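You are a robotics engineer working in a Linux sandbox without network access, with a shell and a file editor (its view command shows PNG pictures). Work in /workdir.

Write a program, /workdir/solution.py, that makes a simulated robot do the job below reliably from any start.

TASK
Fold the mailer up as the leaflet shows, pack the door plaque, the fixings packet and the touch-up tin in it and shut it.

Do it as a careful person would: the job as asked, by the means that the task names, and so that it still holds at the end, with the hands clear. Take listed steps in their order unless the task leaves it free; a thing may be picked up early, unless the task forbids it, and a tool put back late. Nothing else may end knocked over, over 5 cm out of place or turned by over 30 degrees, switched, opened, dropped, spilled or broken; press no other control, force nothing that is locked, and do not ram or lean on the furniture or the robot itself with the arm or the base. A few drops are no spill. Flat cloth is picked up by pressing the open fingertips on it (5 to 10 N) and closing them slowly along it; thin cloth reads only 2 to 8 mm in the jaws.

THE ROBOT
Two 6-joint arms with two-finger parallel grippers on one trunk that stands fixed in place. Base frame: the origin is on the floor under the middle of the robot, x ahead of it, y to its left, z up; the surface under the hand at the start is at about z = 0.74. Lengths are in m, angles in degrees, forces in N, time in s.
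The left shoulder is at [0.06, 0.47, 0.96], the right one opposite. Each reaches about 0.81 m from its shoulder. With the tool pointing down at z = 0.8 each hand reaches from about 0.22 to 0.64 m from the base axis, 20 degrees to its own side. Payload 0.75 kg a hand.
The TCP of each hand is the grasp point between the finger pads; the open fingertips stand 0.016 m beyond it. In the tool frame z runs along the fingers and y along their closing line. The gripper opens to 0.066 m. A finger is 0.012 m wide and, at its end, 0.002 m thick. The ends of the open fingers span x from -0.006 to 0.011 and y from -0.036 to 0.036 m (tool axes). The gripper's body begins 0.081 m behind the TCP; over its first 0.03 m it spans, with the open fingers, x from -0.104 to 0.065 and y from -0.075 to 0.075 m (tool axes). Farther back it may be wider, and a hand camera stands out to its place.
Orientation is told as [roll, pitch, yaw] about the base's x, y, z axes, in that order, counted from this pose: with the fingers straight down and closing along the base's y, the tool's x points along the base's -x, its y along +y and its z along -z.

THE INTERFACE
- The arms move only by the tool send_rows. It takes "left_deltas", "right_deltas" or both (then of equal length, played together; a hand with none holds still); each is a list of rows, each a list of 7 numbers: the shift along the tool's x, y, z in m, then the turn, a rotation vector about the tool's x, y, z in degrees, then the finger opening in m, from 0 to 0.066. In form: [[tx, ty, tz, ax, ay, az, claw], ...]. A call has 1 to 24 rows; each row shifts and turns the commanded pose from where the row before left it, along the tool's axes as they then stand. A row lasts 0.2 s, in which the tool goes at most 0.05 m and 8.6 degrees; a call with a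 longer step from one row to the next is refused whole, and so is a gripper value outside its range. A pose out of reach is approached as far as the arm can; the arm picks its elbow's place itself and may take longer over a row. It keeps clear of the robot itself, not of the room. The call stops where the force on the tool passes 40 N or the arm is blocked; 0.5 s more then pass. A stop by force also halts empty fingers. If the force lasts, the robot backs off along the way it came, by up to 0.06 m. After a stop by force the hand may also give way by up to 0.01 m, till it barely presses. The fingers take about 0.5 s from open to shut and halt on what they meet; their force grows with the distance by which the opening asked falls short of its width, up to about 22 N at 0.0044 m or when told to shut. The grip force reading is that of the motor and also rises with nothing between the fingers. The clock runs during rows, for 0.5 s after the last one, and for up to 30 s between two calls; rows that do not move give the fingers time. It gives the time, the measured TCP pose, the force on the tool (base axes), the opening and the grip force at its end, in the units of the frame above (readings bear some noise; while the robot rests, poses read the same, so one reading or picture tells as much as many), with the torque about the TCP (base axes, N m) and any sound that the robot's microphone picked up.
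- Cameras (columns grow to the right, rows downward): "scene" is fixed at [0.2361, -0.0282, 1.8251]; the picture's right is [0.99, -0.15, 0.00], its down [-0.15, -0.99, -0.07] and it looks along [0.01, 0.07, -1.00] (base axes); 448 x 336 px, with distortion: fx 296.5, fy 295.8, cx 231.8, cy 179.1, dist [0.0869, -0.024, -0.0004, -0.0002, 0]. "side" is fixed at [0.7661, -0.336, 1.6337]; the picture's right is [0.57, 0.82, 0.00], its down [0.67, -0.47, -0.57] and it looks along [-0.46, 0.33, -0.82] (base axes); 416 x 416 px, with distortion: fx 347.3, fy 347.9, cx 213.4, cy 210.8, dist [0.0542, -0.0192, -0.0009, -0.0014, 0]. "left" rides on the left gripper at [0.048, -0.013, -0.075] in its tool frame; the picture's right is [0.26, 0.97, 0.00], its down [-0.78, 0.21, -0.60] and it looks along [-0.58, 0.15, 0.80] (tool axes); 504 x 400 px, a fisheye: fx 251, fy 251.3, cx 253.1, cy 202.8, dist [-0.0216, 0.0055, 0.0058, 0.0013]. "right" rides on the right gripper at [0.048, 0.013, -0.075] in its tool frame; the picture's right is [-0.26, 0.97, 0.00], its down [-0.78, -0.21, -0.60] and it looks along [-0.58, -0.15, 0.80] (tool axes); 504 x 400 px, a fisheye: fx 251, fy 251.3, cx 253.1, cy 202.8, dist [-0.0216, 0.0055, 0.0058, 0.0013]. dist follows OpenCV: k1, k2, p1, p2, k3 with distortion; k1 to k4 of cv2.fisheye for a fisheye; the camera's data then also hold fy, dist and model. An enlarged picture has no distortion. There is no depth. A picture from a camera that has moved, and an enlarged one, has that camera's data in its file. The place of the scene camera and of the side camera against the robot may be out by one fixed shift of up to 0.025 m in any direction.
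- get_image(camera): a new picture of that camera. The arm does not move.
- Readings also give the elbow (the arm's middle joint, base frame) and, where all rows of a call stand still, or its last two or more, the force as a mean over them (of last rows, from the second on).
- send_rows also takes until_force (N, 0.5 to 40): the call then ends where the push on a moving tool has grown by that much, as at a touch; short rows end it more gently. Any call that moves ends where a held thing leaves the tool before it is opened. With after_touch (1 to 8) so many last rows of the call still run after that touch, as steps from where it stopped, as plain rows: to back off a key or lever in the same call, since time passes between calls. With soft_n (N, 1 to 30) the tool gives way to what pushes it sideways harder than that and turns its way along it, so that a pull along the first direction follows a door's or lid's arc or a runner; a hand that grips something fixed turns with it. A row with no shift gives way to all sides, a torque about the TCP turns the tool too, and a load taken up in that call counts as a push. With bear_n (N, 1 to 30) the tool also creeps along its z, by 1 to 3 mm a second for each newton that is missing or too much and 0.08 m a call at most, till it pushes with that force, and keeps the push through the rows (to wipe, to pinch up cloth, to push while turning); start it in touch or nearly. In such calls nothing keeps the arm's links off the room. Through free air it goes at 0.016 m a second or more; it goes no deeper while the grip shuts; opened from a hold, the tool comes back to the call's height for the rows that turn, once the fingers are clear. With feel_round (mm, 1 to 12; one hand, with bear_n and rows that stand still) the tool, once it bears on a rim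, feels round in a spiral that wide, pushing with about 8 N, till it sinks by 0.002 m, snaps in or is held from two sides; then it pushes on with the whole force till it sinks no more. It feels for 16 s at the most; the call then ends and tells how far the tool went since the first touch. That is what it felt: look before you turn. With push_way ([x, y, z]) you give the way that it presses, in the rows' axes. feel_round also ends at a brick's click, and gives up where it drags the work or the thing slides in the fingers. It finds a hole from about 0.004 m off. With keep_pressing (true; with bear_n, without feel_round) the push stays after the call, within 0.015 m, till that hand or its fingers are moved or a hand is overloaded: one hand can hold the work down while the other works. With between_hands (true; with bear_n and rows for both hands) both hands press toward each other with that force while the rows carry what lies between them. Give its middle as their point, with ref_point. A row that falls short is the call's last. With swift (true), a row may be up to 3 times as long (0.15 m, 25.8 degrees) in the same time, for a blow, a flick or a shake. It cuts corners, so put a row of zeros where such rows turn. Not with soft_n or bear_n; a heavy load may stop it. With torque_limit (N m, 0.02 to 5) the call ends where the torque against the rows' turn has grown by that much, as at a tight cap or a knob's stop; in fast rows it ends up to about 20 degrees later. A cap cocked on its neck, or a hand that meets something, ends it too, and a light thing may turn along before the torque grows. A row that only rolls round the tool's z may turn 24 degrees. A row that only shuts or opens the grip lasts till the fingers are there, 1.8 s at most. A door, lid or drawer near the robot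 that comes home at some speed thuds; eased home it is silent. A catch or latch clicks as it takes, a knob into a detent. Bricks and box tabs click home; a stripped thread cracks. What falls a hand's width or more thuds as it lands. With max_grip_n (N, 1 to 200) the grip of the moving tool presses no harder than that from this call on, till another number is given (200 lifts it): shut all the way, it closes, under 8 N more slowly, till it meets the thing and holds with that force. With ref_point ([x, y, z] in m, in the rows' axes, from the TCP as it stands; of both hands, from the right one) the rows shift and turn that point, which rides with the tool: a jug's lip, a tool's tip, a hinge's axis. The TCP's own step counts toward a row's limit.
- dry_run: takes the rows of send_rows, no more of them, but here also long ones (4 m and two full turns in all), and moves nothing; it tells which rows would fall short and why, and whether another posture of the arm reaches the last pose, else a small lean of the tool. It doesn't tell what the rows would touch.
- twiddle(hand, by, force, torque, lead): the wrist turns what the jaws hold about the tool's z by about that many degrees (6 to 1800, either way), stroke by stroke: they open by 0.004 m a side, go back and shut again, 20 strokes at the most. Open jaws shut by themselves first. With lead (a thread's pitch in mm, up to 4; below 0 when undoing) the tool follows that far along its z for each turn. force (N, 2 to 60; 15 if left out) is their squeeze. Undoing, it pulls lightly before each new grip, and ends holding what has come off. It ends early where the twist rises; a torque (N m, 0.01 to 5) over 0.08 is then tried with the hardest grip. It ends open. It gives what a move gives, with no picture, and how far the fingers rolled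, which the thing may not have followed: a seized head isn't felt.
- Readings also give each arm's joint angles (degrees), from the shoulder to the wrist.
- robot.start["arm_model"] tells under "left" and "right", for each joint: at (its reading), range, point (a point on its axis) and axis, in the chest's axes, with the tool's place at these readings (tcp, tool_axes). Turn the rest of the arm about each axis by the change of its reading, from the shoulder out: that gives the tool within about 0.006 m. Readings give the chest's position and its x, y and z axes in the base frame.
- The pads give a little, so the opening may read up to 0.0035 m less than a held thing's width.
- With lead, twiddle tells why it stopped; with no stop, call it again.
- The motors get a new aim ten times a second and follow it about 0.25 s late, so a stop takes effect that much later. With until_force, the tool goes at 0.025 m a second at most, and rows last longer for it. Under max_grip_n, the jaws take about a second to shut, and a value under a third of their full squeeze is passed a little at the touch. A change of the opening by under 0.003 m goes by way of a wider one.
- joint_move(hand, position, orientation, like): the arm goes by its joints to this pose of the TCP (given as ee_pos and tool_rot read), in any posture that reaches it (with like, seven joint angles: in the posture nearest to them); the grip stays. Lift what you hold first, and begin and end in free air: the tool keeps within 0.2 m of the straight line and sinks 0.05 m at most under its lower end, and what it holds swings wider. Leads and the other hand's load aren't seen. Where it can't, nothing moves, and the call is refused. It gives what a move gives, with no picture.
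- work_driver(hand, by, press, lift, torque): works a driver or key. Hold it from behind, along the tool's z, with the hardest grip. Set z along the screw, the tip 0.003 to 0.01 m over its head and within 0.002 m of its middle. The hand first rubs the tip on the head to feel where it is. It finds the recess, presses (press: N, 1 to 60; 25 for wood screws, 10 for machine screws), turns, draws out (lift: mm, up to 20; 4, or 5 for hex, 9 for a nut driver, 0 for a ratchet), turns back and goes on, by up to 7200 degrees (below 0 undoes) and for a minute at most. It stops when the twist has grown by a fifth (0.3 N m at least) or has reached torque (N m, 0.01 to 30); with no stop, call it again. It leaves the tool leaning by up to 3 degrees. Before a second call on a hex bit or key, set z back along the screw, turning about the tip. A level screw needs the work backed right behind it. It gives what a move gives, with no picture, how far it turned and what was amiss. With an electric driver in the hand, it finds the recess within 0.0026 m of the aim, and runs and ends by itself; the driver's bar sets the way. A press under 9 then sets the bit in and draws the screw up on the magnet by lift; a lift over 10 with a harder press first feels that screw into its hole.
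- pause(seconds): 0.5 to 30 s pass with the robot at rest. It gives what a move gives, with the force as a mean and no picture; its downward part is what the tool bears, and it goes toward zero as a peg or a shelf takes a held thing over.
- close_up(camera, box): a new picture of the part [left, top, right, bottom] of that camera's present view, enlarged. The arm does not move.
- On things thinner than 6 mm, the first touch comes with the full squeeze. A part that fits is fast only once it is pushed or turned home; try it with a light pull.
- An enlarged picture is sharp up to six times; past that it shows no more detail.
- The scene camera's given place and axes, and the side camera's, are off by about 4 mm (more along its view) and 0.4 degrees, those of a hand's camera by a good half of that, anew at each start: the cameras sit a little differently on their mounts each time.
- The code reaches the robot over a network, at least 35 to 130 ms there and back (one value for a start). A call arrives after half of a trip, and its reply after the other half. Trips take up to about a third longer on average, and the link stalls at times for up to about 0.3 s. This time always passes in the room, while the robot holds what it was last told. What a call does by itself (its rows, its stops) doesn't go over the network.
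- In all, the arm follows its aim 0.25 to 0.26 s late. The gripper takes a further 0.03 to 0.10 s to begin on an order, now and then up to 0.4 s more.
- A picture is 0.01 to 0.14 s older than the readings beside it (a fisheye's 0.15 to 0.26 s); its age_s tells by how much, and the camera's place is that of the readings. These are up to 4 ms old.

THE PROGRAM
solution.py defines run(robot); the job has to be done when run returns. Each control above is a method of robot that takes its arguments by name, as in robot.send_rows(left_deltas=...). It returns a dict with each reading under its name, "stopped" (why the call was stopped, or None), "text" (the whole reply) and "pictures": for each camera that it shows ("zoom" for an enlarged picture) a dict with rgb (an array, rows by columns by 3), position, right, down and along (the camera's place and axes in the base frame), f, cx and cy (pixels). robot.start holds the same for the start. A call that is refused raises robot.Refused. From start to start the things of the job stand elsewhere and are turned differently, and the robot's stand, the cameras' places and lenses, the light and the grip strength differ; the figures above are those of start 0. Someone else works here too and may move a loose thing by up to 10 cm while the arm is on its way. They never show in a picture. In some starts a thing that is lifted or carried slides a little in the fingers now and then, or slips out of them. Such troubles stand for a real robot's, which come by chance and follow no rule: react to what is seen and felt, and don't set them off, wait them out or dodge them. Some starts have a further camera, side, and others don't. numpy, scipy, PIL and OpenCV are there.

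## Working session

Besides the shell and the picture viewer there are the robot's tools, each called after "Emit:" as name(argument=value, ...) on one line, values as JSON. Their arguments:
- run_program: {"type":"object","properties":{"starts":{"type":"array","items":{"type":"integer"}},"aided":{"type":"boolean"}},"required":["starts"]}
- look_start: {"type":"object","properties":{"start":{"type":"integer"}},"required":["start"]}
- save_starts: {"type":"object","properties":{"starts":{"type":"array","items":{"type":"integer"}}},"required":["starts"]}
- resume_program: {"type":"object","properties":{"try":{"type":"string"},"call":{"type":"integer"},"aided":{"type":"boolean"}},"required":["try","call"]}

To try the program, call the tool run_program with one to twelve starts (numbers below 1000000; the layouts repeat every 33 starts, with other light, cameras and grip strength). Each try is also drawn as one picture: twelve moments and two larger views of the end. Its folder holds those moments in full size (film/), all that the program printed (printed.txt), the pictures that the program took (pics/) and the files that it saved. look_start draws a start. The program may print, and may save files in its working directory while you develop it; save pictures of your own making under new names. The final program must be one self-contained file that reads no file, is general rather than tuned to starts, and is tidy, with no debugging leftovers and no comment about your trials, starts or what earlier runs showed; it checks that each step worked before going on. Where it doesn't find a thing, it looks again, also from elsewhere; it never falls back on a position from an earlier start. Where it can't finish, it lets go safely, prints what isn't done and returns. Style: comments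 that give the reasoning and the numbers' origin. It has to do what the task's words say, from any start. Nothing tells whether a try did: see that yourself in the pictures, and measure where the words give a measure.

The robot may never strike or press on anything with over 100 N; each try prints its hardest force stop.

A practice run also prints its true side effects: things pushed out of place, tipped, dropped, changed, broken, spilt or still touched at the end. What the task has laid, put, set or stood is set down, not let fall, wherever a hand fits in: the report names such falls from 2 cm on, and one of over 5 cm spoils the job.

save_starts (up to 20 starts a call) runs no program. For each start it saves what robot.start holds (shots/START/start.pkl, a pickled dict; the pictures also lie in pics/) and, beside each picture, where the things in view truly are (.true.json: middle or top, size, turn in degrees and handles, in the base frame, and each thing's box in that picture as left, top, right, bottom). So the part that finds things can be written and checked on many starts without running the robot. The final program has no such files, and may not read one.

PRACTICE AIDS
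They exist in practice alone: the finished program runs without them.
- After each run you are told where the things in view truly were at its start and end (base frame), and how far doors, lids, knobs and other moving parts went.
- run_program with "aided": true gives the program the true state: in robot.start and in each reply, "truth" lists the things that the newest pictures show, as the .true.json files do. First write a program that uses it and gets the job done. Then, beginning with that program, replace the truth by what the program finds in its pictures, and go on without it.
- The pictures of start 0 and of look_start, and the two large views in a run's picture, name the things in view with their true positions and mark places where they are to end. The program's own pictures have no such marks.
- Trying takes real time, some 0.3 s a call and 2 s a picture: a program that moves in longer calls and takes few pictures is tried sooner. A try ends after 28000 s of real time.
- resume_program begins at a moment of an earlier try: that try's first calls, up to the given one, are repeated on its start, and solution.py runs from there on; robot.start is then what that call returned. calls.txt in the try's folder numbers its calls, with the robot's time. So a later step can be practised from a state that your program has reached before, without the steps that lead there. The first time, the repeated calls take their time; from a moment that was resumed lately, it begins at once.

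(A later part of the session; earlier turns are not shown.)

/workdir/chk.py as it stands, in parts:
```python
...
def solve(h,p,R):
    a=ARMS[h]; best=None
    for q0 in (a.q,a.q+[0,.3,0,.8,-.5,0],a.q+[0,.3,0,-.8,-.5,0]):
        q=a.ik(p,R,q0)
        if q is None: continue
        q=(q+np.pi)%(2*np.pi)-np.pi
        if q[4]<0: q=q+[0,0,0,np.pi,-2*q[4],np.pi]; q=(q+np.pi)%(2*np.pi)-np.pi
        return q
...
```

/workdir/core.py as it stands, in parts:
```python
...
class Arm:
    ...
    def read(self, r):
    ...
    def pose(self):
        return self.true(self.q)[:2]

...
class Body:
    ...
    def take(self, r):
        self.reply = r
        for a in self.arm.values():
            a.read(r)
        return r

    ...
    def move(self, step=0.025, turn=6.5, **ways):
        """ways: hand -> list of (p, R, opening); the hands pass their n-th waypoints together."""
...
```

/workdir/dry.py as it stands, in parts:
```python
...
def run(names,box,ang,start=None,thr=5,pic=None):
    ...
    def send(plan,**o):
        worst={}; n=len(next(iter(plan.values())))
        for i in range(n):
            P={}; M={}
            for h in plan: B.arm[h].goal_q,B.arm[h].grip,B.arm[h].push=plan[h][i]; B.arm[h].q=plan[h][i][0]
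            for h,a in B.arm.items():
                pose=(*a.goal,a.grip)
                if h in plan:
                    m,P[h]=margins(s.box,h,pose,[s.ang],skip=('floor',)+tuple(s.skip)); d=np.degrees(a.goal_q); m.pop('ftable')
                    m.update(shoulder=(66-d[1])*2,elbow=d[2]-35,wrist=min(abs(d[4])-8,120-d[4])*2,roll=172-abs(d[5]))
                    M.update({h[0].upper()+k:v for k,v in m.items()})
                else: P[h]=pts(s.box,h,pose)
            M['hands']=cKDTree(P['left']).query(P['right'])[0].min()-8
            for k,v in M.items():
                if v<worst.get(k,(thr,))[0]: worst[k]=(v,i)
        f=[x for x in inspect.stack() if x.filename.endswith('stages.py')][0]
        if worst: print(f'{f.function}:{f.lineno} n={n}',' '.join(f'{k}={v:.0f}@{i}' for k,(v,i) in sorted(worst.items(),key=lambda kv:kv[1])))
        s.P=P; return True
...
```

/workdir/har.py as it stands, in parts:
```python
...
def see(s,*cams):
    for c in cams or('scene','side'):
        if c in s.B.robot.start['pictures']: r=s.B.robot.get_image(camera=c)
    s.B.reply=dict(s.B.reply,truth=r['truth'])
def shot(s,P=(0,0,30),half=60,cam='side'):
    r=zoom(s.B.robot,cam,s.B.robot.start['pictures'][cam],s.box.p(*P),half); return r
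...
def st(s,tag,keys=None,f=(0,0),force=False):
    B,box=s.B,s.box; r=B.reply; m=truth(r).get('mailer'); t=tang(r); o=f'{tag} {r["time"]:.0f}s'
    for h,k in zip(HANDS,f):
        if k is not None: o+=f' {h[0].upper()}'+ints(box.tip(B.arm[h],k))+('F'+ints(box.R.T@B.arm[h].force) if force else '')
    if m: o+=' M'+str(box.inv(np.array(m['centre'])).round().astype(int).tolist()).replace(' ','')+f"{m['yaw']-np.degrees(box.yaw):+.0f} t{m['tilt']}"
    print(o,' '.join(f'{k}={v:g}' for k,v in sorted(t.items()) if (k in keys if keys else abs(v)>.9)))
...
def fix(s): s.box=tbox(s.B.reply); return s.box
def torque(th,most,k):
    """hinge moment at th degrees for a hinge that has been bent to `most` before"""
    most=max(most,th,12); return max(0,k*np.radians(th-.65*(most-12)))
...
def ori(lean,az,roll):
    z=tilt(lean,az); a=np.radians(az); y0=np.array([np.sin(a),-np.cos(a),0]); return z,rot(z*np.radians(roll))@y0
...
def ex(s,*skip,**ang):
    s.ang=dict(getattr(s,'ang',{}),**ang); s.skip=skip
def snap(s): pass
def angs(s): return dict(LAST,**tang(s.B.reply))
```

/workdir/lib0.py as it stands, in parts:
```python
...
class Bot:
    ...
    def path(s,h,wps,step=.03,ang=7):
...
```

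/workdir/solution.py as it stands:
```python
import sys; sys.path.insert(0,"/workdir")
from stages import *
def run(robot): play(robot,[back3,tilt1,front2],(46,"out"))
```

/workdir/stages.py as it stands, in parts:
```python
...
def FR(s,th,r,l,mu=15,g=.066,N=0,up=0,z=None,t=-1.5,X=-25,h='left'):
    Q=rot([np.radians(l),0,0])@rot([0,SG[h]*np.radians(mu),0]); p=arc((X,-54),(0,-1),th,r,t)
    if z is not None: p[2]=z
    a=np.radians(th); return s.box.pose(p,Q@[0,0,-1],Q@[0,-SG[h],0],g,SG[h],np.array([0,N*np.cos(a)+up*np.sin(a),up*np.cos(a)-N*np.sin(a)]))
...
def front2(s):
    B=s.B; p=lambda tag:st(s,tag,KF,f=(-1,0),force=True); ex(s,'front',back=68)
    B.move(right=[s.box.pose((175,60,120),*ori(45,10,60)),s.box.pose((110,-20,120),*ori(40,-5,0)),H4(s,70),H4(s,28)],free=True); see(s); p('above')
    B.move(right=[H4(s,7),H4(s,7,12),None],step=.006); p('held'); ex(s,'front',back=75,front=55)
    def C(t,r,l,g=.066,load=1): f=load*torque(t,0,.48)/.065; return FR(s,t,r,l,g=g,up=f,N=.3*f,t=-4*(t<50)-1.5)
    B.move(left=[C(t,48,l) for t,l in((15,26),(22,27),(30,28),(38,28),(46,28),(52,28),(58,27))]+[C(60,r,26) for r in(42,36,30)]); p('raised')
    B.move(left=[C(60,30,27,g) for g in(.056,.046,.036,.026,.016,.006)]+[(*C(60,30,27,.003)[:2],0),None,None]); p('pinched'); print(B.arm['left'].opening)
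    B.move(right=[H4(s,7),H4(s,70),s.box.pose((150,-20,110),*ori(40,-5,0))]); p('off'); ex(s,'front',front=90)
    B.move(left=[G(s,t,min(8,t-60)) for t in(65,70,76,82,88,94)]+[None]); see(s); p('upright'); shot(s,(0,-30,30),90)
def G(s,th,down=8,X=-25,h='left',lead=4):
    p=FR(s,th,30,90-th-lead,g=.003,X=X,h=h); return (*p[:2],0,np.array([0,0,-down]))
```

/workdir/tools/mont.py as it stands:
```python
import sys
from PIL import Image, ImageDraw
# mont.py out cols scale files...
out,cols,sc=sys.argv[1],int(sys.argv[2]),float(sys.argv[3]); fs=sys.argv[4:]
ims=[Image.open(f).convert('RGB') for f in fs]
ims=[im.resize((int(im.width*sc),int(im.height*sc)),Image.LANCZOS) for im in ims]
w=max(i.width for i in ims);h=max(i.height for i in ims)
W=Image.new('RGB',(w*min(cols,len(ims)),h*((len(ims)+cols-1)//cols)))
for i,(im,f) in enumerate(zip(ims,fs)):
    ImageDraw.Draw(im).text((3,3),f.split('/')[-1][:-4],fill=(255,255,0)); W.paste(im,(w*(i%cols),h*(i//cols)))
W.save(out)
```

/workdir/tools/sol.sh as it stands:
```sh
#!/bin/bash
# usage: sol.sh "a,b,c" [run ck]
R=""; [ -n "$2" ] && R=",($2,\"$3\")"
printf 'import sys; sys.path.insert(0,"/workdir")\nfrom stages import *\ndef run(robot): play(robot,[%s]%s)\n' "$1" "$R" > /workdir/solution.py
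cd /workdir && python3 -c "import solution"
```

Emit:
resume_program(try="046_start27", call=29, aided=true)

```text
start 27: the program ran to its end; ended at 131 s after 37 calls; force stops 0; side effects: mailer front is still touched; picture: runs/048_start27/film.png
truly, at the start (base frame, m): mailer middle [0.324, -0.002, 0.741], turned -87.0 degrees; door plaque middle [0.3, 0.336, 0.748], turned 127.0 degrees; mailer inside top [0.328, -0.002, 0.743], turned -87.0 degrees; fixings packet middle [0.381, -0.291, 0.748], turned 132.0 degrees; touch-up tin middle [0.486, -0.314, 0.748], turned -162.0 degrees; mailer left back ear middle [0.403, 0.116, 0.741], turned to 0.0 degrees (shut 90.0, open 0.0); mailer left lid wing middle [0.49, 0.112, 0.741], turned to 0.0 degrees (shut 90.0, open 0.0); mailer left outer wall middle [0.317, 0.124, 0.741], turned to -0.0 degrees (shut 90.0, open 0.0); mailer left wall top middle [0.316, 0.16, 0.741], turned to 0.0 degrees (shut 90.0, open 0.0); mailer back wall middle [0.41, 0.002, 0.741], turned to -0.0 degrees (shut 90.0, open 0.0); mailer left inner wall middle [0.314, 0.195, 0.741], turned to 0.0 degrees (shut 90.0, open 0.0); mailer lid middle [0.495, 0.006, 0.741], turned to -0.0 degrees (shut 90.0, open 0.0); mailer left front ear middle [0.233, 0.107, 0.741], turned to -0.0 degrees (shut 90.0, open 0.0); mailer tuck flap middle [0.576, 0.011, 0.741], turned to -0.0 degrees (shut 90.0, open 0.0); mailer front wall middle [0.238, -0.006, 0.741], turned to 0.0 degrees (shut 90.0, open 0.0); mailer right back ear middle [0.414, -0.111, 0.741], turned to 0.0 degrees (shut 90.0, open 0.0)
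truly, at the end (base frame, m): mailer middle [0.424, -0.027, 0.741], turned -98.0 degrees; door plaque middle [0.3, 0.336, 0.748], turned 127.0 degrees; mailer inside top [0.428, -0.027, 0.743], turned -98.0 degrees; fixings packet middle [0.39, -0.3, 0.748], turned 119.0 degrees; touch-up tin middle [0.486, -0.314, 0.748], turned -162.0 degrees; mailer front wall middle [0.372, -0.02, 0.774], turned to 93.5 degrees (shut 90.0, open 0.0); mailer left front ear middle [0.387, 0.093, 0.773], turned to 0.1 degrees (shut 90.0, open 0.0); mailer right front ear middle [0.358, -0.133, 0.773], turned to 0.1 degrees (shut 90.0, open 0.0); mailer back wall middle [0.489, -0.035, 0.772], turned to 68.6 degrees (shut 90.0, open 0.0); mailer right wall top middle [0.403, -0.187, 0.742], turned to 0.4 degrees (shut 90.0, open 0.0); mailer left outer wall middle [0.441, 0.098, 0.742], turned to 0.4 degrees (shut 90.0, open 0.0); mailer right inner wall middle [0.398, -0.222, 0.742], turned to 0.1 degrees (shut 90.0, open 0.0); mailer right outer wall middle [0.408, -0.152, 0.742], turned to 0.3 degrees (shut 90.0, open 0.0); mailer right back ear middle [0.474, -0.148, 0.77], turned to -1.3 degrees (shut 90.0, open 0.0); mailer right lid wing middle [0.519, -0.146, 0.844], turned to 3.3 degrees (shut 90.0, open 0.0); mailer left back ear middle [0.504, 0.077, 0.77], turned to -1.1 degrees (shut 90.0, open 0.0)
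truly, parts that move: mailer left back ear turns from 90 (shut) to 0 (open) degrees: 0 at the start, -6 to 0.1 on the way, -1.1 at the end; mailer left lid wing turns from 90 (shut) to 0 (open) degrees: 0 at the start, 0 to 0 on the way, 0 at the end; mailer left outer wall turns from 90 (shut) to 0 (open) degrees: -0 at the start, -0 to 0.9 on the way, 0.4 at the end; mailer left wall top turns from 90 (shut) to 0 (open) degrees: 0 at the start, 0 to 0.7 on the way, 0.5 at the end; mailer back wall turns from 90 (shut) to 0 (open) degrees: -0 at the start, -0 to 137.9 on the way, 68.6 at the end; mailer left inner wall turns from 90 (shut) to 0 (open) degrees: 0 at the start, -0.1 to 0 on the way, -0.1 at the end; mailer lid turns from 90 (shut) to 0 (open) degrees: -0 at the start, -37.7 to 9.5 on the way, -17.4 at the end; mailer left front ear turns from 90 (shut) to 0 (open) degrees: -0 at the start, -0 to 0.1 on the way, 0.1 at the end
held 76s R[113,130,19] M[0,0,1]-0 t0 back=21.2 earBR=0.1 front=0.2 lid=9.5 wingR=1.3
in 78s R[77,112,13] M[0,0,1]-0 t0 back=22.7 earBR=0.9 front=0.2 lid=9.3 wingR=2.4
115 82s R[75,27,52] M[0,-1,1]-0 t0 back=118.8 earBR=1.3 front=0.1 lid=-2.2 wingR=-10.1
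148 84s R[75,12,42] M[-1,-1,1]-0 t0 back=136.6 earBR=-2.9 front=0.1 lid=-35.5 wingR=5.2
held 88s R[75,11,42] M[-1,-1,1]-0 t0 back=137.9 earBR=-6 front=0.1 lid=-37.7 wingR=6.1
78 91s R[76,68,60] M[-1,-1,1]-0 t0 back=76.9 earBR=-1.2 front=0.1 lid=-17.4 wingR=-0.8
== back3 call 44
pinched 98s L[52,-16,7] R[77,72,49] M[-2,-2,1]-0 t0 back=72.7 earFL=0.1 earFR=0.1 front=0.2 lid=-23.8
0.0068
off 102s L[-24,-136,103] R[75,72,49] M[-3,-2,2]-0 t0 back=73 earFL=0.1 earFR=0.1 front=0.2 lid=-23.5
tilted 103s L[-27,-130,39] R[72,88,42] M[-8,3,15]-1 t12 back=65.7 earFL=0.1 earFR=0.1 front=0.2 lid=-23.5 outerL=0.8
under 105s L[-26,-98,5] R[72,88,43] M[-8,3,14]-1 t11 back=64.9 earFL=0.1 earFR=0.1 front=0.2 lid=-23.7 outerL=0.9
let go 108s L[-25,-98,6] R[140,109,80] M[-4,5,10]-3 t9 back=69.9 earFL=0.1 earFR=0.1 front=0.2 lid=-17.6 outerL=0.7
== tilt1 call 54
above 117s L[-24,-98,5]F[-4,-3,4] R[7,-10,30]F[9,-7,7] M[-4,5,10]-3 t9 back=69.9 earFL=0.1 earFR=0.1 front=0.2 lid=-17.6 outerL=0.6
held 120s L[-23,-100,4]F[-3,-3,2] R[5,-10,8]F[-5,4,18] M[-4,6,1]-4 t0 back=68.7 earFL=0.1 earFR=0.1 front=16.1 lid=-17.4 outerL=0.5
raised 122s L[-24,-70,30]F[-12,-13,6] R[5,-10,8]F[-4,3,19] M[-4,6,1]-4 t0 back=68.7 earFL=0.1 earFR=0.1 front=55.2 lid=-17.4 outerL=0.5
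pinched 125s L[-25,-65,30]F[1,3,6] R[5,-10,8]F[-4,3,18] M[-4,6,1]-4 t0 back=68.7 earFL=0.1 earFR=0.1 front=59.5 lid=-17.4 outerL=0.5
0.0022
off 128s L[-25,-65,30]F[1,3,6] R[149,-19,112]F[-8,9,-7] M[-4,6,1]-4 t0 back=68.7 earFL=0.1 earFR=0.1 front=58.7 outerL=0.5
upright 130s L[-24,-47,36]F[-8,-7,15] R[150,-20,113]F[-6,10,-7] M[-4,5,1]-4 t0 back=68.6 earFL=0.1 earFR=0.1 front=93.4 outerL=0.4
== front2 call 66
```

```bash
cd /workdir; ls runs/048_start27/pics; python3 tools/mont.py view/a.png 2 1.2 runs/048_start27/pics/*zoom.png
```

```text
047_scene.json
047_scene.png
048_side.json
048_side.png
068_scene.json
068_scene.png
069_side.json
069_side.png
070_zoom.json
070_zoom.png
073_scene.json
073_scene.png
074_side.json
074_side.png
078_scene.json
078_scene.png
079_side.json
079_side.png
086_scene.json
086_scene.png
087_side.json
087_side.png
088_zoom.json
088_zoom.png
```

View /workdir/view/a.png

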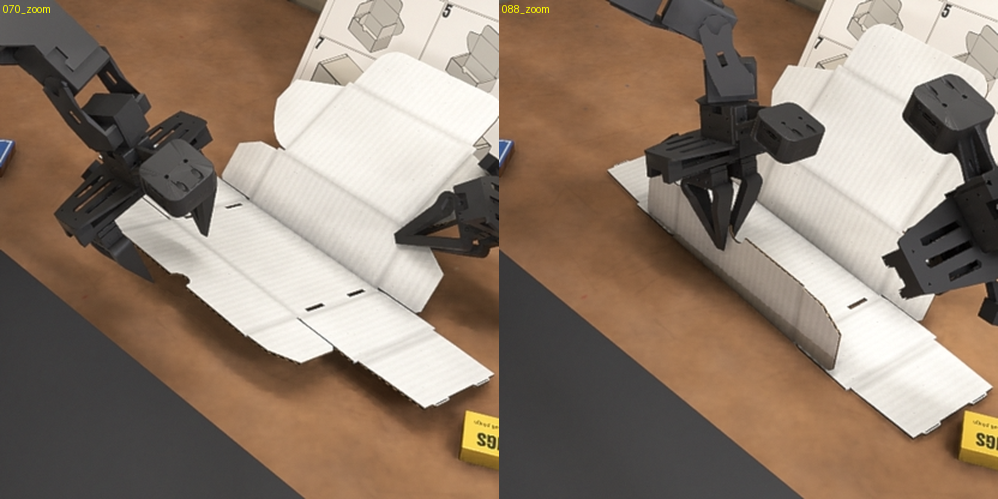

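```bash
cd /workdir; cat >> stages.py <<'E'
def EAR(s,h,sy,th,e1,r,e3,g,alpha=32,off=0,F=(0,0)):
    """inner finger's tip in the wall's frame (e1 from the ear's hinge)"""
    sx=SG[h]; a=np.radians(th); E1=np.array([sx,0,0.]); E2=np.array([0,sy*np.cos(a),np.sin(a)]); E3=np.array([0,-sy*np.sin(a),np.cos(a)])
    al,o=np.radians([alpha,off]); ax=(E1*np.cos(al)+E2*np.sin(al))*np.cos(o)-E3*np.sin(o); f=sx*sy
    return s.box.pose(np.array([sx*89.9,sy*54,1.5])+e1*E1+r*E2+e3*E3,-ax,f*E3,g,f,F[0]*E1+F[1]*E3)
def ear(s,h,sy,th,end=162):
    B=s.B; n='ear'+'FB'[sy>0]+h[0].upper(); w=('front','back')[sy>0]; fs=[None,None]; fs[h=='right']=SG[h]*sy
    p=lambda tag:st(s,tag,(n,w,'lid','wing'+n[-1]),f=fs); rho,r=30,33; mv=lambda W,**k:B.move(**{h:W},**k)
    def C(ph,load=1,g=None):
        a=np.radians(ph); f=load*torque(ph,0,.16)/.03*np.interp(ph,[100,130],[1,0]); e1=rho*np.cos(a)+1.5*np.sin(a); e3=rho*np.sin(a)-1.5*np.cos(a)
        return EAR(s,h,sy,th,e1,r,e3,g or np.interp(ph,[70,120],[.05,(e3+2)/1000]),off=np.interp(ph,[0,100],[5,-8 if sy>0 else 0]),F=(-f*np.sin(a),f*np.cos(a)))
    ex(s); mv([EAR(s,h,sy,th,95,75,-10,.04),EAR(s,h,sy,th,70,45,-22,.04,off=5)],free=True); mv([EAR(s,h,sy,th,rho+3,r,-20,.04,off=5)],free=True); p('behind'); ex(s,n)
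    mv([C(a) for a in range(0,91,10)]); p(90)
    mv([C(a) for a in(100,110,120,130,140,150,end)]+[None]*2); p('shut'); print(B.arm[h].opening)
    B.take(B.robot.pause(seconds=2)); p('held')
    mv([C(a,0) for a in(150,135,120,105,90)]+[EAR(s,h,sy,th,35,r+15,rho,.05),EAR(s,h,sy,th,80,75,20,.05)]); ex(s,**{n:90}); see(s); p('rest')
def earFR(s): fix(s); ear(s,'right',-1,92)
def earBR(s): fix(s); ear(s,'right',1,angs(s)['back']+3); shot(s,(40,0,30),70)
E
cat > /tmp/d.py <<'E'
import sys; sys.path.insert(0,'/workdir')
from dry import *
run('earFR,earBR',Box(.424,-.027,np.radians(-98)),dict(back=70,lid=-17,front=92),lambda s:dict(left=stages.G(s,94),right=s.box.pose((150,-20,110),*ori(40,-5,0))))
E
time python3 /tmp/d.py
```

```text
<lambda>:74 n=6 Rroll=0@5 Rstand=3@5
<lambda>:74 n=2 Rroll=1@0
<lambda>:74 n=10 Rroll=3@0
0.0662
<lambda>:74 n=2 Rtable=2@1
<lambda>:74 n=9 Rback=-3@6 RwingR=-2@4 Rlid=3@6
0.0662
<lambda>:74 n=10 Rback=-3@0 RwingR=-1@0
real	0m6.758s
user	0m6.118s
sys	0m0.559s
```

```bash
cd /workdir; cat > /tmp/f.py <<'E'
import sys; sys.path.insert(0,'/workdir')
from dry import *
s=har.S(); s.box=Box(.424,-.027,np.radians(-95))
for h in HANDS:
  for al in(32,45,55):
    for off in(-15,0,10):
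        print(h,al,off,[np.degrees(solve(h,*stages.EAR(s,h,-1,92,e1,33,e3,.05,al,off)[:2])).round().astype(int)[3:].tolist() for e1,e3 in((60,-20),(0,30),(-30,10))])
print(np.degrees(solve('right',*s.box.pose((150,-20,110),*ori(40,-5,0))[:2])))
E
python3 /tmp/f.py
```

```text
left 32 -15 [[74, 64, -134], [73, 64, -122], [76, 61, -122]]
left 32 0 [[96, 52, -151], [92, 49, -138], [97, 47, -138]]
left 32 10 [[116, 49, -165], [111, 43, -153], [117, 40, -154]]
left 45 -15 [[62, 57, -117], [59, 59, -105], [61, 57, -103]]
left 45 0 [[82, 40, -132], [73, 40, -117], [75, 37, -115]]
left 45 10 [[105, 32, -151], [92, 29, -132], [96, 26, -132]]
left 55 -15 [[50, 54, -102], [46, 60, -90], [47, 57, -87]]
left 55 0 [[63, 34, -111], [53, 38, -95], [53, 35, -91]]
left 55 10 [[83, 22, -128], [62, 24, -103], [61, 21, -97]]
right 32 -15 [[86, 59, -146], [84, 58, -133], [88, 56, -133]]
right 32 0 [[113, 52, -164], [108, 47, -151], [114, 45, -152]]
right 32 10 [[134, 53, -178], [130, 44, -167], [137, 42, -168]]
right 45 -15 [[74, 50, -126], [68, 51, -113], [71, 48, -111]]
right 45 0 [[101, 36, -146], [90, 34, -129], [93, 31, -128]]
right 45 10 [[130, 32, -168], [117, 26, -151], [122, 23, -152]]
right 55 -15 [[60, 46, -107], [54, 50, -95], [55, 47, -92]]
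right 55 0 [[80, 27, -121], [65, 29, -102], [64, 27, -97]]
right 55 10 [[113, 18, -149], [84, 16, -118], [82, 13, -111]]
[  27.65   15.62  120.32   63.72   34.56 -103.91]
```

```bash
cd /workdir; python3 - <<'E'
s=open('/workdir/stages.py').read()
s=s.replace("g,alpha=32,off=0,F=(0,0)):","g,F=(0,0)):").replace("al,o=np.radians([alpha,off]); ax=(E1","al,o=np.radians([33,-5] if sy>0 else [40,-9]); ax=(E1")
s=s.replace("off=np.interp(ph,[0,100],[5,-8 if sy>0 else 0]),","").replace("-22,.04,off=5","-26,.04").replace("-20,.04,off=5","-24,.04").replace("95,75,-10,.04","95,70,-10,.04")
open('/workdir/stages.py','w').write(s)
E
python3 /tmp/d.py; tools/sol.sh earFR,earBR 48 front2
```

```text
<lambda>:74 n=9 Rfront=-3@2
0.0662
<lambda>:74 n=10 Rfront=-3@2
<lambda>:74 n=10 RwingR=4@9
<lambda>:74 n=9 Rback=-4@4 RwingR=-1@3 Rlid=0@6
0.0662
<lambda>:74 n=10 Rback=-4@0 RwingR=-1@1 Rlid=4@0
```

Emit:
resume_program(try="048_start27", call=66, aided=true)

```text
start 27: the program ran to its end; ended at 159 s after 17 calls; force stops 0; side effects: mailer front is still touched; picture: runs/049_start27/film.png
truly, at the start (base frame, m): mailer middle [0.324, -0.002, 0.741], turned -87.0 degrees; door plaque middle [0.3, 0.336, 0.748], turned 127.0 degrees; mailer inside top [0.328, -0.002, 0.743], turned -87.0 degrees; fixings packet middle [0.381, -0.291, 0.748], turned 132.0 degrees; touch-up tin middle [0.486, -0.314, 0.748], turned -162.0 degrees; mailer left back ear middle [0.403, 0.116, 0.741], turned to 0.0 degrees (shut 90.0, open 0.0); mailer left lid wing middle [0.49, 0.112, 0.741], turned to 0.0 degrees (shut 90.0, open 0.0); mailer left outer wall middle [0.317, 0.124, 0.741], turned to -0.0 degrees (shut 90.0, open 0.0); mailer left wall top middle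 [0.316, 0.16, 0.741], turned to 0.0 degrees (shut 90.0, open 0.0); mailer back wall middle [0.41, 0.002, 0.741], turned to -0.0 degrees (shut 90.0, open 0.0); mailer left inner wall middle [0.314, 0.195, 0.741], turned to 0.0 degrees (shut 90.0, open 0.0); mailer lid middle [0.495, 0.006, 0.741], turned to -0.0 degrees (shut 90.0, open 0.0); mailer left front ear middle [0.233, 0.107, 0.741], turned to -0.0 degrees (shut 90.0, open 0.0); mailer tuck flap middle [0.576, 0.011, 0.741], turned to -0.0 degrees (shut 90.0, open 0.0); mailer front wall middle [0.238, -0.006, 0.741], turned to 0.0 degrees (shut 90.0, open 0.0); mailer right back ear middle [0.414, -0.111, 0.741], turned to 0.0 degrees (shut 90.0, open 0.0)
truly, at the end (base frame, m): mailer middle [0.421, -0.014, 0.741], turned -91.0 degrees; door plaque middle [0.3, 0.336, 0.748], turned 127.0 degrees; mailer inside top [0.425, -0.014, 0.743], turned -91.0 degrees; fixings packet middle [0.39, -0.3, 0.748], turned 119.0 degrees; touch-up tin middle [0.486, -0.314, 0.748], turned -162.0 degrees; mailer front wall middle [0.372, -0.014, 0.773], turned to 98.6 degrees (shut 90.0, open 0.0); mailer right lid wing middle [0.519, -0.121, 0.85], turned to 10.2 degrees (shut 90.0, open 0.0); mailer right back ear middle [0.479, -0.128, 0.773], turned to 11.1 degrees (shut 90.0, open 0.0); mailer left front ear middle [0.373, 0.1, 0.772], turned to 0.1 degrees (shut 90.0, open 0.0); mailer back wall middle [0.485, -0.015, 0.773], turned to 73.5 degrees (shut 90.0, open 0.0); mailer left outer wall middle [0.423, 0.112, 0.742], turned to 0.7 degrees (shut 90.0, open 0.0); mailer right front ear middle [0.375, -0.127, 0.772], turned to 10.4 degrees (shut 90.0, open 0.0); mailer right wall top middle [0.42, -0.176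, 0.742], turned to 1.1 degrees (shut 90.0, open 0.0); mailer right inner wall middle [0.419, -0.211, 0.743], turned to 0.1 degrees (shut 90.0, open 0.0); mailer right outer wall middle [0.42, -0.14, 0.742], turned to 0.1 degrees (shut 90.0, open 0.0); mailer left back ear middle [0.486, 0.099, 0.771], turned to -1.1 degrees (shut 90.0, open 0.0)
truly, parts that move: mailer left back ear turns from 90 (shut) to 0 (open) degrees: 0 at the start, -5.9 to 0.1 on the way, -1.1 at the end; mailer left lid wing turns from 90 (shut) to 0 (open) degrees: 0 at the start, 0 to 0 on the way, 0 at the end; mailer left outer wall turns from 90 (shut) to 0 (open) degrees: -0 at the start, -0 to 1 on the way, 0.7 at the end; mailer left wall top turns from 90 (shut) to 0 (open) degrees: 0 at the start, 0 to 0.7 on the way, 0.4 at the end; mailer back wall turns from 90 (shut) to 0 (open) degrees: -0 at the start, -0 to 137.9 on the way, 73.5 at the end; mailer left inner wall turns from 90 (shut) to 0 (open) degrees: 0 at the start, -0.1 to 0 on the way, -0.1 at the end; mailer lid turns from 90 (shut) to 0 (open) degrees: -0 at the start, -37.5 to 9.5 on the way, -20.5 at the end; mailer left front ear turns from 90 (shut) to 0 (open) degrees: -0 at the start, -0 to 0.1 on the way, 0.1 at the end
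behind 134s R[122,-74,37] M[-5,-1,1]+2 t0 earFR=0 front=94.9
90 137s R[93,-19,35] M[-22,8,1]+11 t0 earFR=26.5 front=95.5
shut 139s R[66,-41,33] M[-22,9,2]+12 t0 earFR=24.5 front=96.5
0.0114
held 142s R[65,-40,33] M[-22,9,2]+12 t0 earFR=24.2 front=97.2
rest 144s R[170,-32,77] M[-23,9,1]+13 t0 earFR=10.6 front=95.3 lid=-17.4
== earFR call 74
behind 148s R[123,88,23] M[7,-6,1]-5 t0 back=67.2 earBR=-1.2 lid=-17.4 wingR=7.6
90 151s R[100,44,41] M[7,-7,2]-5 t0 back=87.7 earBR=19.1 lid=-17.3 wingR=15.3
shut 154s R[80,68,35] M[0,-4,1]+1 t0 back=79.6 earBR=24.6 lid=-20.5 wingR=23.2
0.0125
held 156s R[80,68,35] M[0,-4,2]+1 t0 back=79.7 earBR=24.9 lid=-20.5 wingR=23.2
rest 159s R[170,58,78] M[8,-16,1]-6 t0 back=73.5 earBR=11.1 wingR=10.2
== earBR call 83
```

```bash
cd /workdir; ls runs/049_start27/pics; python3 - <<'E'
import cv2,numpy as np,glob
r='runs/049_start27/'
fs=sorted(glob.glob(r+'film/*')); print([f[-8:] for f in fs])
ims=[cv2.resize(cv2.imread(f)[80:230,170:340],None,fx=2,fy=2,interpolation=cv2.INTER_CUBIC) for f in fs]
cv2.imwrite('view/a.png',np.vstack([np.hstack(ims[i:i+4]) for i in(0,4,8)]))
E
```

```text
092_zoom.json
092_zoom.png
100_scene.json
100_scene.png
101_side.json
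101_side.png
109_scene.json
109_scene.png
110_side.json
110_side.png
111_zoom.json
111_zoom.png
['_59s.png', '_67s.png', '_77s.png', '_84s.png', '_91s.png', '103s.png', '114s.png', '131s.png', '139s.png', '145s.png', '159s.png', '159s.png']
```

View /workdir/view/a.png

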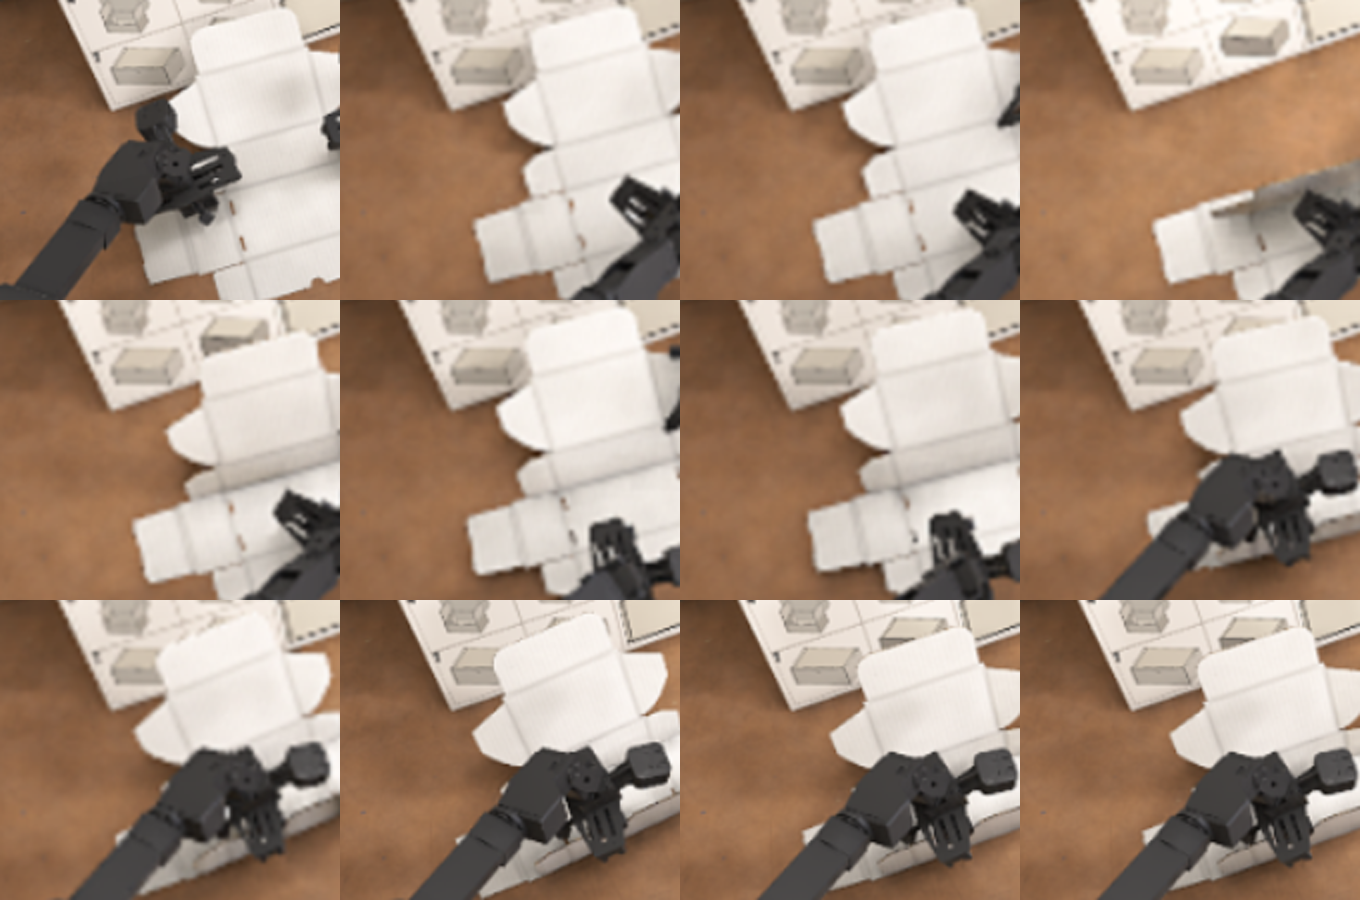

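```bash
cd /workdir; python3 - <<'E'
s=open('/workdir/stages.py').read()
s=s.replace("rho,r=30,33;","rho,r=39,30;").replace("/.03*np.interp(ph,[100,130],[1,0]); e1=","/.039*np.interp(ph,[100,130],[1,0]); rho=np.interp(ph,[100,140],[39,32]); e1=")
s=s.replace("""    mv([C(a) for a in range(0,91,10)]); p(90)
    mv([C(a) for a in(100,110,120,130,140,150,end)]+[None]*2); p('shut')""","""    for b in(0,30,60,90): mv([C(a) for a in range(b+10,b+31,10)]); p(b+30)
    mv([C(a) for a in(130,140,150,end)]+[None]*2); p('shut')""")
s=s.replace("def earFR(s): fix(s);","def earFR(s): s.B.move(left=[G(s,94,16),None]); st(s,'down',force=True); fix(s);")
s=s.replace("f=fs); rho","f=(0,fs[1]) if h=='right' else (fs[0],0)); rho")
open('/workdir/stages.py','w').write(s)
E
tools/sol.sh earFR,earBR 48 front2
```

```text
(no output)
```

Emit:
resume_program(try="048_start27", call=66, aided=true)

```text
start 27: the program ran to its end; ended at 164 s after 24 calls; force stops 0; side effects: mailer front is still touched; picture: runs/050_start27/film.png
truly, at the start (base frame, m): mailer middle [0.324, -0.002, 0.741], turned -87.0 degrees; door plaque middle [0.3, 0.336, 0.748], turned 127.0 degrees; mailer inside top [0.328, -0.002, 0.743], turned -87.0 degrees; fixings packet middle [0.381, -0.291, 0.748], turned 132.0 degrees; touch-up tin middle [0.486, -0.314, 0.748], turned -162.0 degrees; mailer left back ear middle [0.403, 0.116, 0.741], turned to 0.0 degrees (shut 90.0, open 0.0); mailer left lid wing middle [0.49, 0.112, 0.741], turned to 0.0 degrees (shut 90.0, open 0.0); mailer left outer wall middle [0.317, 0.124, 0.741], turned to -0.0 degrees (shut 90.0, open 0.0); mailer left wall top middle [0.316, 0.16, 0.741], turned to 0.0 degrees (shut 90.0, open 0.0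); mailer back wall middle [0.41, 0.002, 0.741], turned to -0.0 degrees (shut 90.0, open 0.0); mailer left inner wall middle [0.314, 0.195, 0.741], turned to 0.0 degrees (shut 90.0, open 0.0); mailer lid middle [0.495, 0.006, 0.741], turned to -0.0 degrees (shut 90.0, open 0.0); mailer left front ear middle [0.233, 0.107, 0.741], turned to -0.0 degrees (shut 90.0, open 0.0); mailer tuck flap middle [0.576, 0.011, 0.741], turned to -0.0 degrees (shut 90.0, open 0.0); mailer front wall middle [0.238, -0.006, 0.741], turned to 0.0 degrees (shut 90.0, open 0.0); mailer right back ear middle [0.414, -0.111, 0.741], turned to 0.0 degrees (shut 90.0, open 0.0)
truly, at the end (base frame, m): mailer middle [0.43, -0.011, 0.742], turned -90.0 degrees; door plaque middle [0.3, 0.336, 0.748], turned 127.0 degrees; mailer inside top [0.434, -0.011, 0.743], turned -90.0 degrees; fixings packet middle [0.39, -0.3, 0.748], turned 119.0 degrees; touch-up tin middle [0.486, -0.314, 0.748], turned -162.0 degrees; mailer front wall middle [0.377, -0.011, 0.774], turned to 92.6 degrees (shut 90.0, open 0.0); mailer right lid wing middle [0.544, -0.117, 0.841], turned to 8.7 degrees (shut 90.0, open 0.0); mailer left front ear middle [0.377, 0.103, 0.773], turned to 0.1 degrees (shut 90.0, open 0.0); mailer right front ear middle [0.401, -0.098, 0.772], turned to 97.4 degrees (shut 90.0, open 0.0); mailer right back ear middle [0.475, -0.101, 0.78], turned to 90.6 degrees (shut 90.0, open 0.0); mailer right inner wall middle [0.429, -0.208, 0.742], turned to 0.1 degrees (shut 90.0, open 0.0); mailer right wall top middle [0.429, -0.173, 0.742], turned to 0.7 degrees (shut 90.0, open 0.0); mailer back wall middle [0.498, -0.011, 0.771], turned to 64.9 degrees (shut 90.0, open 0.0); mailer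 left outer wall middle [0.43, 0.115, 0.742], turned to 0.3 degrees (shut 90.0, open 0.0); mailer right outer wall middle [0.43, -0.137, 0.742], turned to 0.0 degrees (shut 90.0, open 0.0); mailer left back ear middle [0.498, 0.102, 0.77], turned to -1.1 degrees (shut 90.0, open 0.0)
truly, parts that move: mailer left back ear turns from 90 (shut) to 0 (open) degrees: 0 at the start, -1.1 to 0 on the way, -1.1 at the end; mailer left lid wing turns from 90 (shut) to 0 (open) degrees: 0 at the start, 0 to 0 on the way, 0 at the end; mailer left outer wall turns from 90 (shut) to 0 (open) degrees: -0 at the start, -0 to 0.3 on the way, 0.3 at the end; mailer left wall top turns from 90 (shut) to 0 (open) degrees: 0 at the start, 0 to 0.4 on the way, 0.4 at the end; mailer back wall turns from 90 (shut) to 0 (open) degrees: -0 at the start, -0 to 69.4 on the way, 64.9 at the end; mailer left inner wall turns from 90 (shut) to 0 (open) degrees: 0 at the start, 0 to 0 on the way, 0 at the end; mailer lid turns from 90 (shut) to 0 (open) degrees: -0 at the start, -18.3 to -0 on the way, -18.3 at the end; mailer left front ear turns from 90 (shut) to 0 (open) degrees: -0 at the start, -0 to 0.1 on the way, 0.1 at the end
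down 132s L[-24,-46,35]F[17,20,28] R[150,-20,113]F[-6,7,-7] M[-9,5,2]-2 t0 back=67.7 earBL=-1.1 earBR=-1.2 front=94.5 wingR=7.6
behind 135s L[-13,-51,35] R[131,-76,34] M[0,0,2]+0 t0 earFR=0 front=94.4
30 136s L[-14,-51,35] R[124,-36,32] M[0,0,1]+0 t0 earFR=33.4 front=94.5
60 137s L[-18,-47,35] R[114,-17,32] M[-9,5,1]+5 t0 earFR=37.4 front=94.3
90 139s L[-18,-48,35] R[91,-14,30] M[-10,5,1]+5 t0 earFR=76.7 front=92.6
120 140s L[-18,-48,35] R[74,-20,31] M[-10,5,2]+5 t0 earFR=120.9 front=92.4
shut 142s L[-18,-48,35] R[62,-38,30] M[-10,5,2]+5 t0 earFR=172 front=92.2
0.013
held 144s L[-18,-49,35] R[61,-38,30] M[-10,5,2]+5 t0 earFR=172 front=92.1
rest 147s L[-18,-49,35] R[168,-32,78] M[-10,5,2]+5 t0 earFR=97.4 front=92.1
== earFR call 78
behind 151s L[-13,-53,35] R[131,86,21] M[0,0,2]+0 t0 back=67.6 earBR=-1.2 wingR=7.6
30 152s L[-13,-53,35] R[123,46,34] M[0,0,2]+0 t1 back=68.3 earBR=35.5 wingR=7.6
60 153s L[-13,-53,35] R[109,33,42] M[0,0,2]+0 t0 back=69.4 earBR=65.3 lid=-17.3 wingR=7.6
90 155s L[-13,-53,35] R[88,28,46] M[0,0,2]+0 t0 back=68.7 earBR=96.2 lid=-17.3 wingR=7.6
120 156s L[-13,-53,35] R[78,39,41] M[0,0,2]+0 t0 back=65.9 earBR=116.3 lid=-17.4 wingR=10.9
shut 158s L[-14,-53,35] R[71,64,30] M[-1,0,2]+1 t0 back=59.7 earBR=161.1 lid=-18.3 wingR=19.7
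0.0133
held 161s L[-14,-53,35] R[70,64,30] M[-2,0,2]+1 t0 back=59.6 earBR=160.4 lid=-18.3 wingR=20
rest 164s L[-14,-53,35] R[168,59,79] M[-2,0,2]+1 t0 back=64.9 earBR=90.6 wingR=8.7
== earBR call 90
```

```bash
cd /workdir; python3 - <<'E'
s=open('/workdir/stages.py').read()
s=s[:s.index("def G(s,th")]+'''def G(s,th,down=8,X=-25,h='left',lead=4,g=None,r=33,mu=22,lift=0):
    p=FR(s,th,r,90-th-lead,mu,g=g or .003,X=X,h=h,t=-(g or .003)*500); d=s.box.R@[0,108-np.sqrt(108**2-lift**2),lift]/1000
    return (p[0]+d,p[1],g or 0,np.array([0,0,-down]))
'''+s[s.index("def EAR("):s.index("def earFR")]+'''def earFR(s): fix(s); ear(s,'right',-1,85)
def earBR(s): fix(s); ear(s,'right',1,80)
def earFL(s): fix(s); ear(s,'left',-1,85)
def earBL(s): fix(s); ear(s,'left',1,80)
def PARK(s,h): return s.box.pose((SG[h]*175,-40,110),*ori(40,90-SG[h]*95,0),.04)
def ungrip(s,h,X):
    B=s.B; ex(s,'front'); mv=lambda W,**k:B.move(**{h:W},**k); A=lambda *a,**k:G(s,*a,X=X,h=h,**k)
    mv([A(80,6),A(70,2,lead=2),A(60,0,lead=0),A(60,0,lead=0,g=.03),None,A(60,0,lead=0,g=.03,r=85),PARK(s,h)]); ex(s,front=58); see(s); fix(s); st(s,'let go')
def grip(s,h,X):
    B=s.B; mv=lambda W,**k:B.move(**{h:W},**k); A=lambda *a,**k:G(s,*a,X=X,h=h,**k); th=angs(s)['front']
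    mv([A(th,0,lead=0,g=.04,r=110),A(th,0,lead=0,g=.04,r=80)],free=True); ex(s,'front'); mv([A(th,0,lead=0,g=.04),None,A(th,0,lead=0),None,None,None],step=.015); st(s,'pinched')
    mv([A(t,d) for t,d in zip(np.linspace(th,86,5)[1:],(6,11,16,16))]+[None]); ex(s,front=86); see(s); st(s,'upright',force=True); fix(s); s.hold=(h,X)
def swap1(s): fix(s); s.B.move(right=[PARK(s,'right')]); ungrip(s,'left',-14); grip(s,'right',50)
def chain(o,t,i,c):
    """point on the outside of the inner wall, c from its hinge; direction along it; force that holds the chain so"""
    a=np.radians(np.cumsum([o,t,i])); D=np.stack([np.cos(a),np.sin(a)],1); H=np.array([93.3,1.5]); I=H+65*D[0]+6.9*D[1]; p=I+c*D[2]+1.5*np.array([D[2,1],-D[2,0]])
    arm=lambda v:[-v[1]/1000,v[0]/1000]
    F=np.linalg.lstsq([arm(p-H),arm(p-I)],[torque(o,0,.29),torque(i,0,.27)],rcond=.15)[0]
    return p,D[2],F
def SW(s,h,tip,lean,g,F=(0,0),Y=-28,fwd=0):
    """leading (inner) finger"""
    sx=SG[h]; Q=rot([0,sx*np.radians(lean),0])@rot([np.radians(fwd),0,0])
    return s.box.pose((sx*tip[0],Y,tip[1]),Q@[0,0,-1],Q@[-1,0,0],g,sx,(sx*F[0],0,F[1]))
def side1(s,h):
    B=s.B; n=h[0].upper(); o,X=s.hold; keys=('outer'+n,'top'+n,'inner'+n,'earF'+n,'earB'+n,'back','front'); fs=(SG[h],0) if h=='left' else (0,SG[h]); p=lambda tag:st(s,tag,keys,f=fs)
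    A=lambda *a,**k:G(s,*a,X=X,h=o,**k); skip=('front','outer'+n,'top'+n,'inner'+n); ex(s,*skip)
    B.move(**{o:[A(84,3),A(76,0,lift=15),A(66,0,lift=45),None],h:[SW(s,h,(230,110),40,0),SW(s,h,(245,50),44,0),SW(s,h,(243,8),46,0),None]},free=True); see(s); p('lifted'); shot(s,(SG[h]*120,0,30),80)
    B.move(**{h:[SW(s,h,(220,5),46,0),None]},step=.008); p('under')
    def C(o_,ti,lean,g=0,load=1,c=33,**k):
        Phi=o_+ti; e,d,F=chain(o_,ti/2,ti/2,65); fl=np.radians(90-(lean-26))
        if Phi<np.degrees(fl): tip=e-(65-c)*np.array([np.cos(fl),np.sin(fl)])-[1,0]
        else: tip,d,F=chain(o_,ti/2,ti/2,c)
        return SW(s,h,tip,lean,g,load*F,**k)
    B.move(**{o:[A(76,0,lift=20),A(84,4),A(88,16),None],h:[SW(s,h,(218,7),46,0),C(14,8,46),None,None]}); p('lowered')
    s.C=C; mv=lambda W,**k:B.move(**{h:W},**k)
    mv([C(22,10,46),C(30,14,46),C(38,18,46),C(46,24,46)]); p('70')
    mv([C(54,30,46,.01),C(62,38,46,.025),C(69,46,45,.04,Y=-26),C(75,55,42,.05,fwd=4,Y=-24)]); p('130')
    mv([C(81,65,38,.052,fwd=8,Y=-22),C(86,76,32,.052,fwd=10,Y=-20),C(90,90,28,.05,fwd=12,Y=-20),None]); p('180'); shot(s,(SG[h]*80,0,50),60); snap(s)
    def E(ti,c,lean,over=0):
        tip,d,F=chain(90,ti/2,ti/2,c); return SW(s,h,tip,lean,(95.3-tip[0])/np.cos(np.radians(lean))/1000-over,(0,min(F[1],0)),Y=-20,fwd=12)
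    mv([E(105,35,22),E(120,37,16),E(135,39,10),None]); p('225')
    mv([E(147,41,6),E(158,42,3),E(168,42,0),None]); p('258'); shot(s,(SG[h]*80,0,50),60); snap(s)
    mv([E(175,42,0),(*E(180,42,0)[:2],0),None,None,None]); p('270'); print(B.arm[h].opening)
    mv([E(180,42,0,-.0),(*E(180,42,0)[:2],.035),None,SW(s,h,(72,90),0,.035,Y=-20,fwd=12),PARK(s,h)]); see(s); p('free'); shot(s,(SG[h]*80,0,50),60)
def sideL(s): fix(s); side1(s,'left')
'''
s=s.replace("B.move(left=[G(s,t,min(8,t-60)) for t in(65,70,76,82,88,94)]+[None])","B.move(left=[G(s,t,min(16,t-60)) for t in(65,70,76,82,86)]+[None])")
s=s.replace("    for b in(0,30,60,90): mv([C(a) for a in range(b+10,b+31,10)]); p(b+30)\n","    for b in(0,60): mv([C(a) for a in range(b+10,b+61,10)]); p(b+60)\n").replace("def ear(s,h,sy,th,end=162)","def ear(s,h,sy,th,end=160)")
open('/workdir/stages.py','w').write(s)
E
cat > /tmp/d.py <<'E'
import sys; sys.path.insert(0,'/workdir')
from dry import *
run('swap1,earFL,earBL,sideL',Box(.43,-.011,np.radians(-90)),dict(back=68,lid=-17,front=92,earFR=95,earBR=90),lambda s:dict(left=stages.G(s,94,X=-14,mu=15),right=stages.EAR(s,'right',1,70,80,75,20,.05)))
E
sed -i "s/f=\[x for x in inspect.stack() if x.filename.endswith('stages.py')\]\[0\]/f=[x for x in inspect.stack() if x.filename.endswith('stages.py') and x.function!='<lambda>'][0]/" dry.py
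time python3 /tmp/d.py; grep -n "" stages.py | sed -n '84,130p' | cut -c1-70
```

```text
grip:94 n=9 Rwrist=0@4
grip:95 n=9 Rwrist=4@0 RearFR=4@4
ear:80 n=6 Lfront=-1@5
ear:81 n=6 Lfront=-1@3
0.0662
ear:83 n=10 Lfront=-1@1
ear:80 n=6 Lback=-4@5 LwingL=-1@5
ear:81 n=6 Lback=-4@3 LwingL=-1@2 Llid=3@3
0.0662
ear:83 n=10 Lback=-4@0 LwingL=-1@0
side1:125 n=5 hands=1@0
side1:126 n=13 LearFL=-4@3
0.0662
side1:127 n=40 hands=-2@23
84:def earFR(s): fix(s); ear(s,'right',-1,85)
85:def earBR(s): fix(s); ear(s,'right',1,80)
86:def earFL(s): fix(s); ear(s,'left',-1,85)
87:def earBL(s): fix(s); ear(s,'left',1,80)
88:def PARK(s,h): return s.box.pose((SG[h]*175,-40,110),*ori(40,90-SG[
89:def ungrip(s,h,X):
90:    B=s.B; ex(s,'front'); mv=lambda W,**k:B.move(**{h:W},**k); A=la
91:    mv([A(80,6),A(70,2,lead=2),A(60,0,lead=0),A(60,0,lead=0,g=.03),
92:def grip(s,h,X):
93:    B=s.B; mv=lambda W,**k:B.move(**{h:W},**k); A=lambda *a,**k:G(s
94:    mv([A(th,0,lead=0,g=.04,r=110),A(th,0,lead=0,g=.04,r=80)],free=
95:    mv([A(t,d) for t,d in zip(np.linspace(th,86,5)[1:],(6,11,16,16)
96:def swap1(s): fix(s); s.B.move(right=[PARK(s,'right')]); ungrip(s,'
97:def chain(o,t,i,c):
98:    """point on the outside of the inner wall, c from its hinge; di
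99:    a=np.radians(np.cumsum([o,t,i])); D=np.stack([np.cos(a),np.sin(
100:    arm=lambda v:[-v[1]/1000,v[0]/1000]
101:    F=np.linalg.lstsq([arm(p-H),arm(p-I)],[torque(o,0,.29),torque(
102:    return p,D[2],F
103:def SW(s,h,tip,lean,g,F=(0,0),Y=-28,fwd=0):
104:    """leading (inner) finger"""
105:    sx=SG[h]; Q=rot([0,sx*np.radians(lean),0])@rot([np.radians(fwd
106:    return s.box.pose((sx*tip[0],Y,tip[1]),Q@[0,0,-1],Q@[-1,0,0],g
107:def side1(s,h):
108:    B=s.B; n=h[0].upper(); o,X=s.hold; keys=('outer'+n,'top'+n,'in
109:    A=lambda *a,**k:G(s,*a,X=X,h=o,**k); skip=('front','outer'+n,'
110:    B.move(**{o:[A(84,3),A(76,0,lift=15),A(66,0,lift=45),None],h:[
111:    B.move(**{h:[SW(s,h,(220,5),46,0),None]},step=.008); p('under'
112:    def C(o_,ti,lean,g=0,load=1,c=33,**k):
113:        Phi=o_+ti; e,d,F=chain(o_,ti/2,ti/2,65); fl=np.radians(90-
114:        if Phi<np.degrees(fl): tip=e-(65-c)*np.array([np.cos(fl),n
115:        else: tip,d,F=chain(o_,ti/2,ti/2,c)
116:        return SW(s,h,tip,lean,g,load*F,**k)
117:    B.move(**{o:[A(76,0,lift=20),A(84,4),A(88,16),None],h:[SW(s,h,
118:    s.C=C; mv=lambda W,**k:B.move(**{h:W},**k)
119:    mv([C(22,10,46),C(30,14,46),C(38,18,46),C(46,24,46)]); p('70')
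120:    mv([C(54,30,46,.01),C(62,38,46,.025),C(69,46,45,.04,Y=-26),C(7
121:    mv([C(81,65,38,.052,fwd=8,Y=-22),C(86,76,32,.052,fwd=10,Y=-20)
122:    def E(ti,c,lean,over=0):
123:        tip,d,F=chain(90,ti/2,ti/2,c); return SW(s,h,tip,lean,(95.
124:    mv([E(105,35,22),E(120,37,16),E(135,39,10),None]); p('225')
125:    mv([E(147,41,6),E(158,42,3),E(168,42,0),None]); p('258'); shot
126:    mv([E(175,42,0),(*E(180,42,0)[:2],0),None,None,None]); p('270'
127:    mv([E(180,42,0,-.0),(*E(180,42,0)[:2],.035),None,SW(s,h,(72,90
128:def sideL(s): fix(s); side1(s,'left')
real	0m22.928s
user	0m19.106s
sys	0m0.928s
```

```bash
cd /workdir; python3 - <<'E'
s=open('/workdir/stages.py').read()
s=s.replace("r=33,mu=22","r=33,mu=17").replace("grip(s,'right',50)","grip(s,'right',58)")
s=s.replace("SW(s,h,(72,90),0,.035,Y=-20,fwd=12),PARK(s,h)]","SW(s,h,(72,90),5,.035,Y=-20,fwd=12),SW(s,h,(160,110),25,.035,Y=-30,fwd=12)]")
open('/workdir/stages.py','w').write(s)
E
tools/sol.sh swap1,earFL,earBL,sideL 50 earBR
```

```text
(no output)
```

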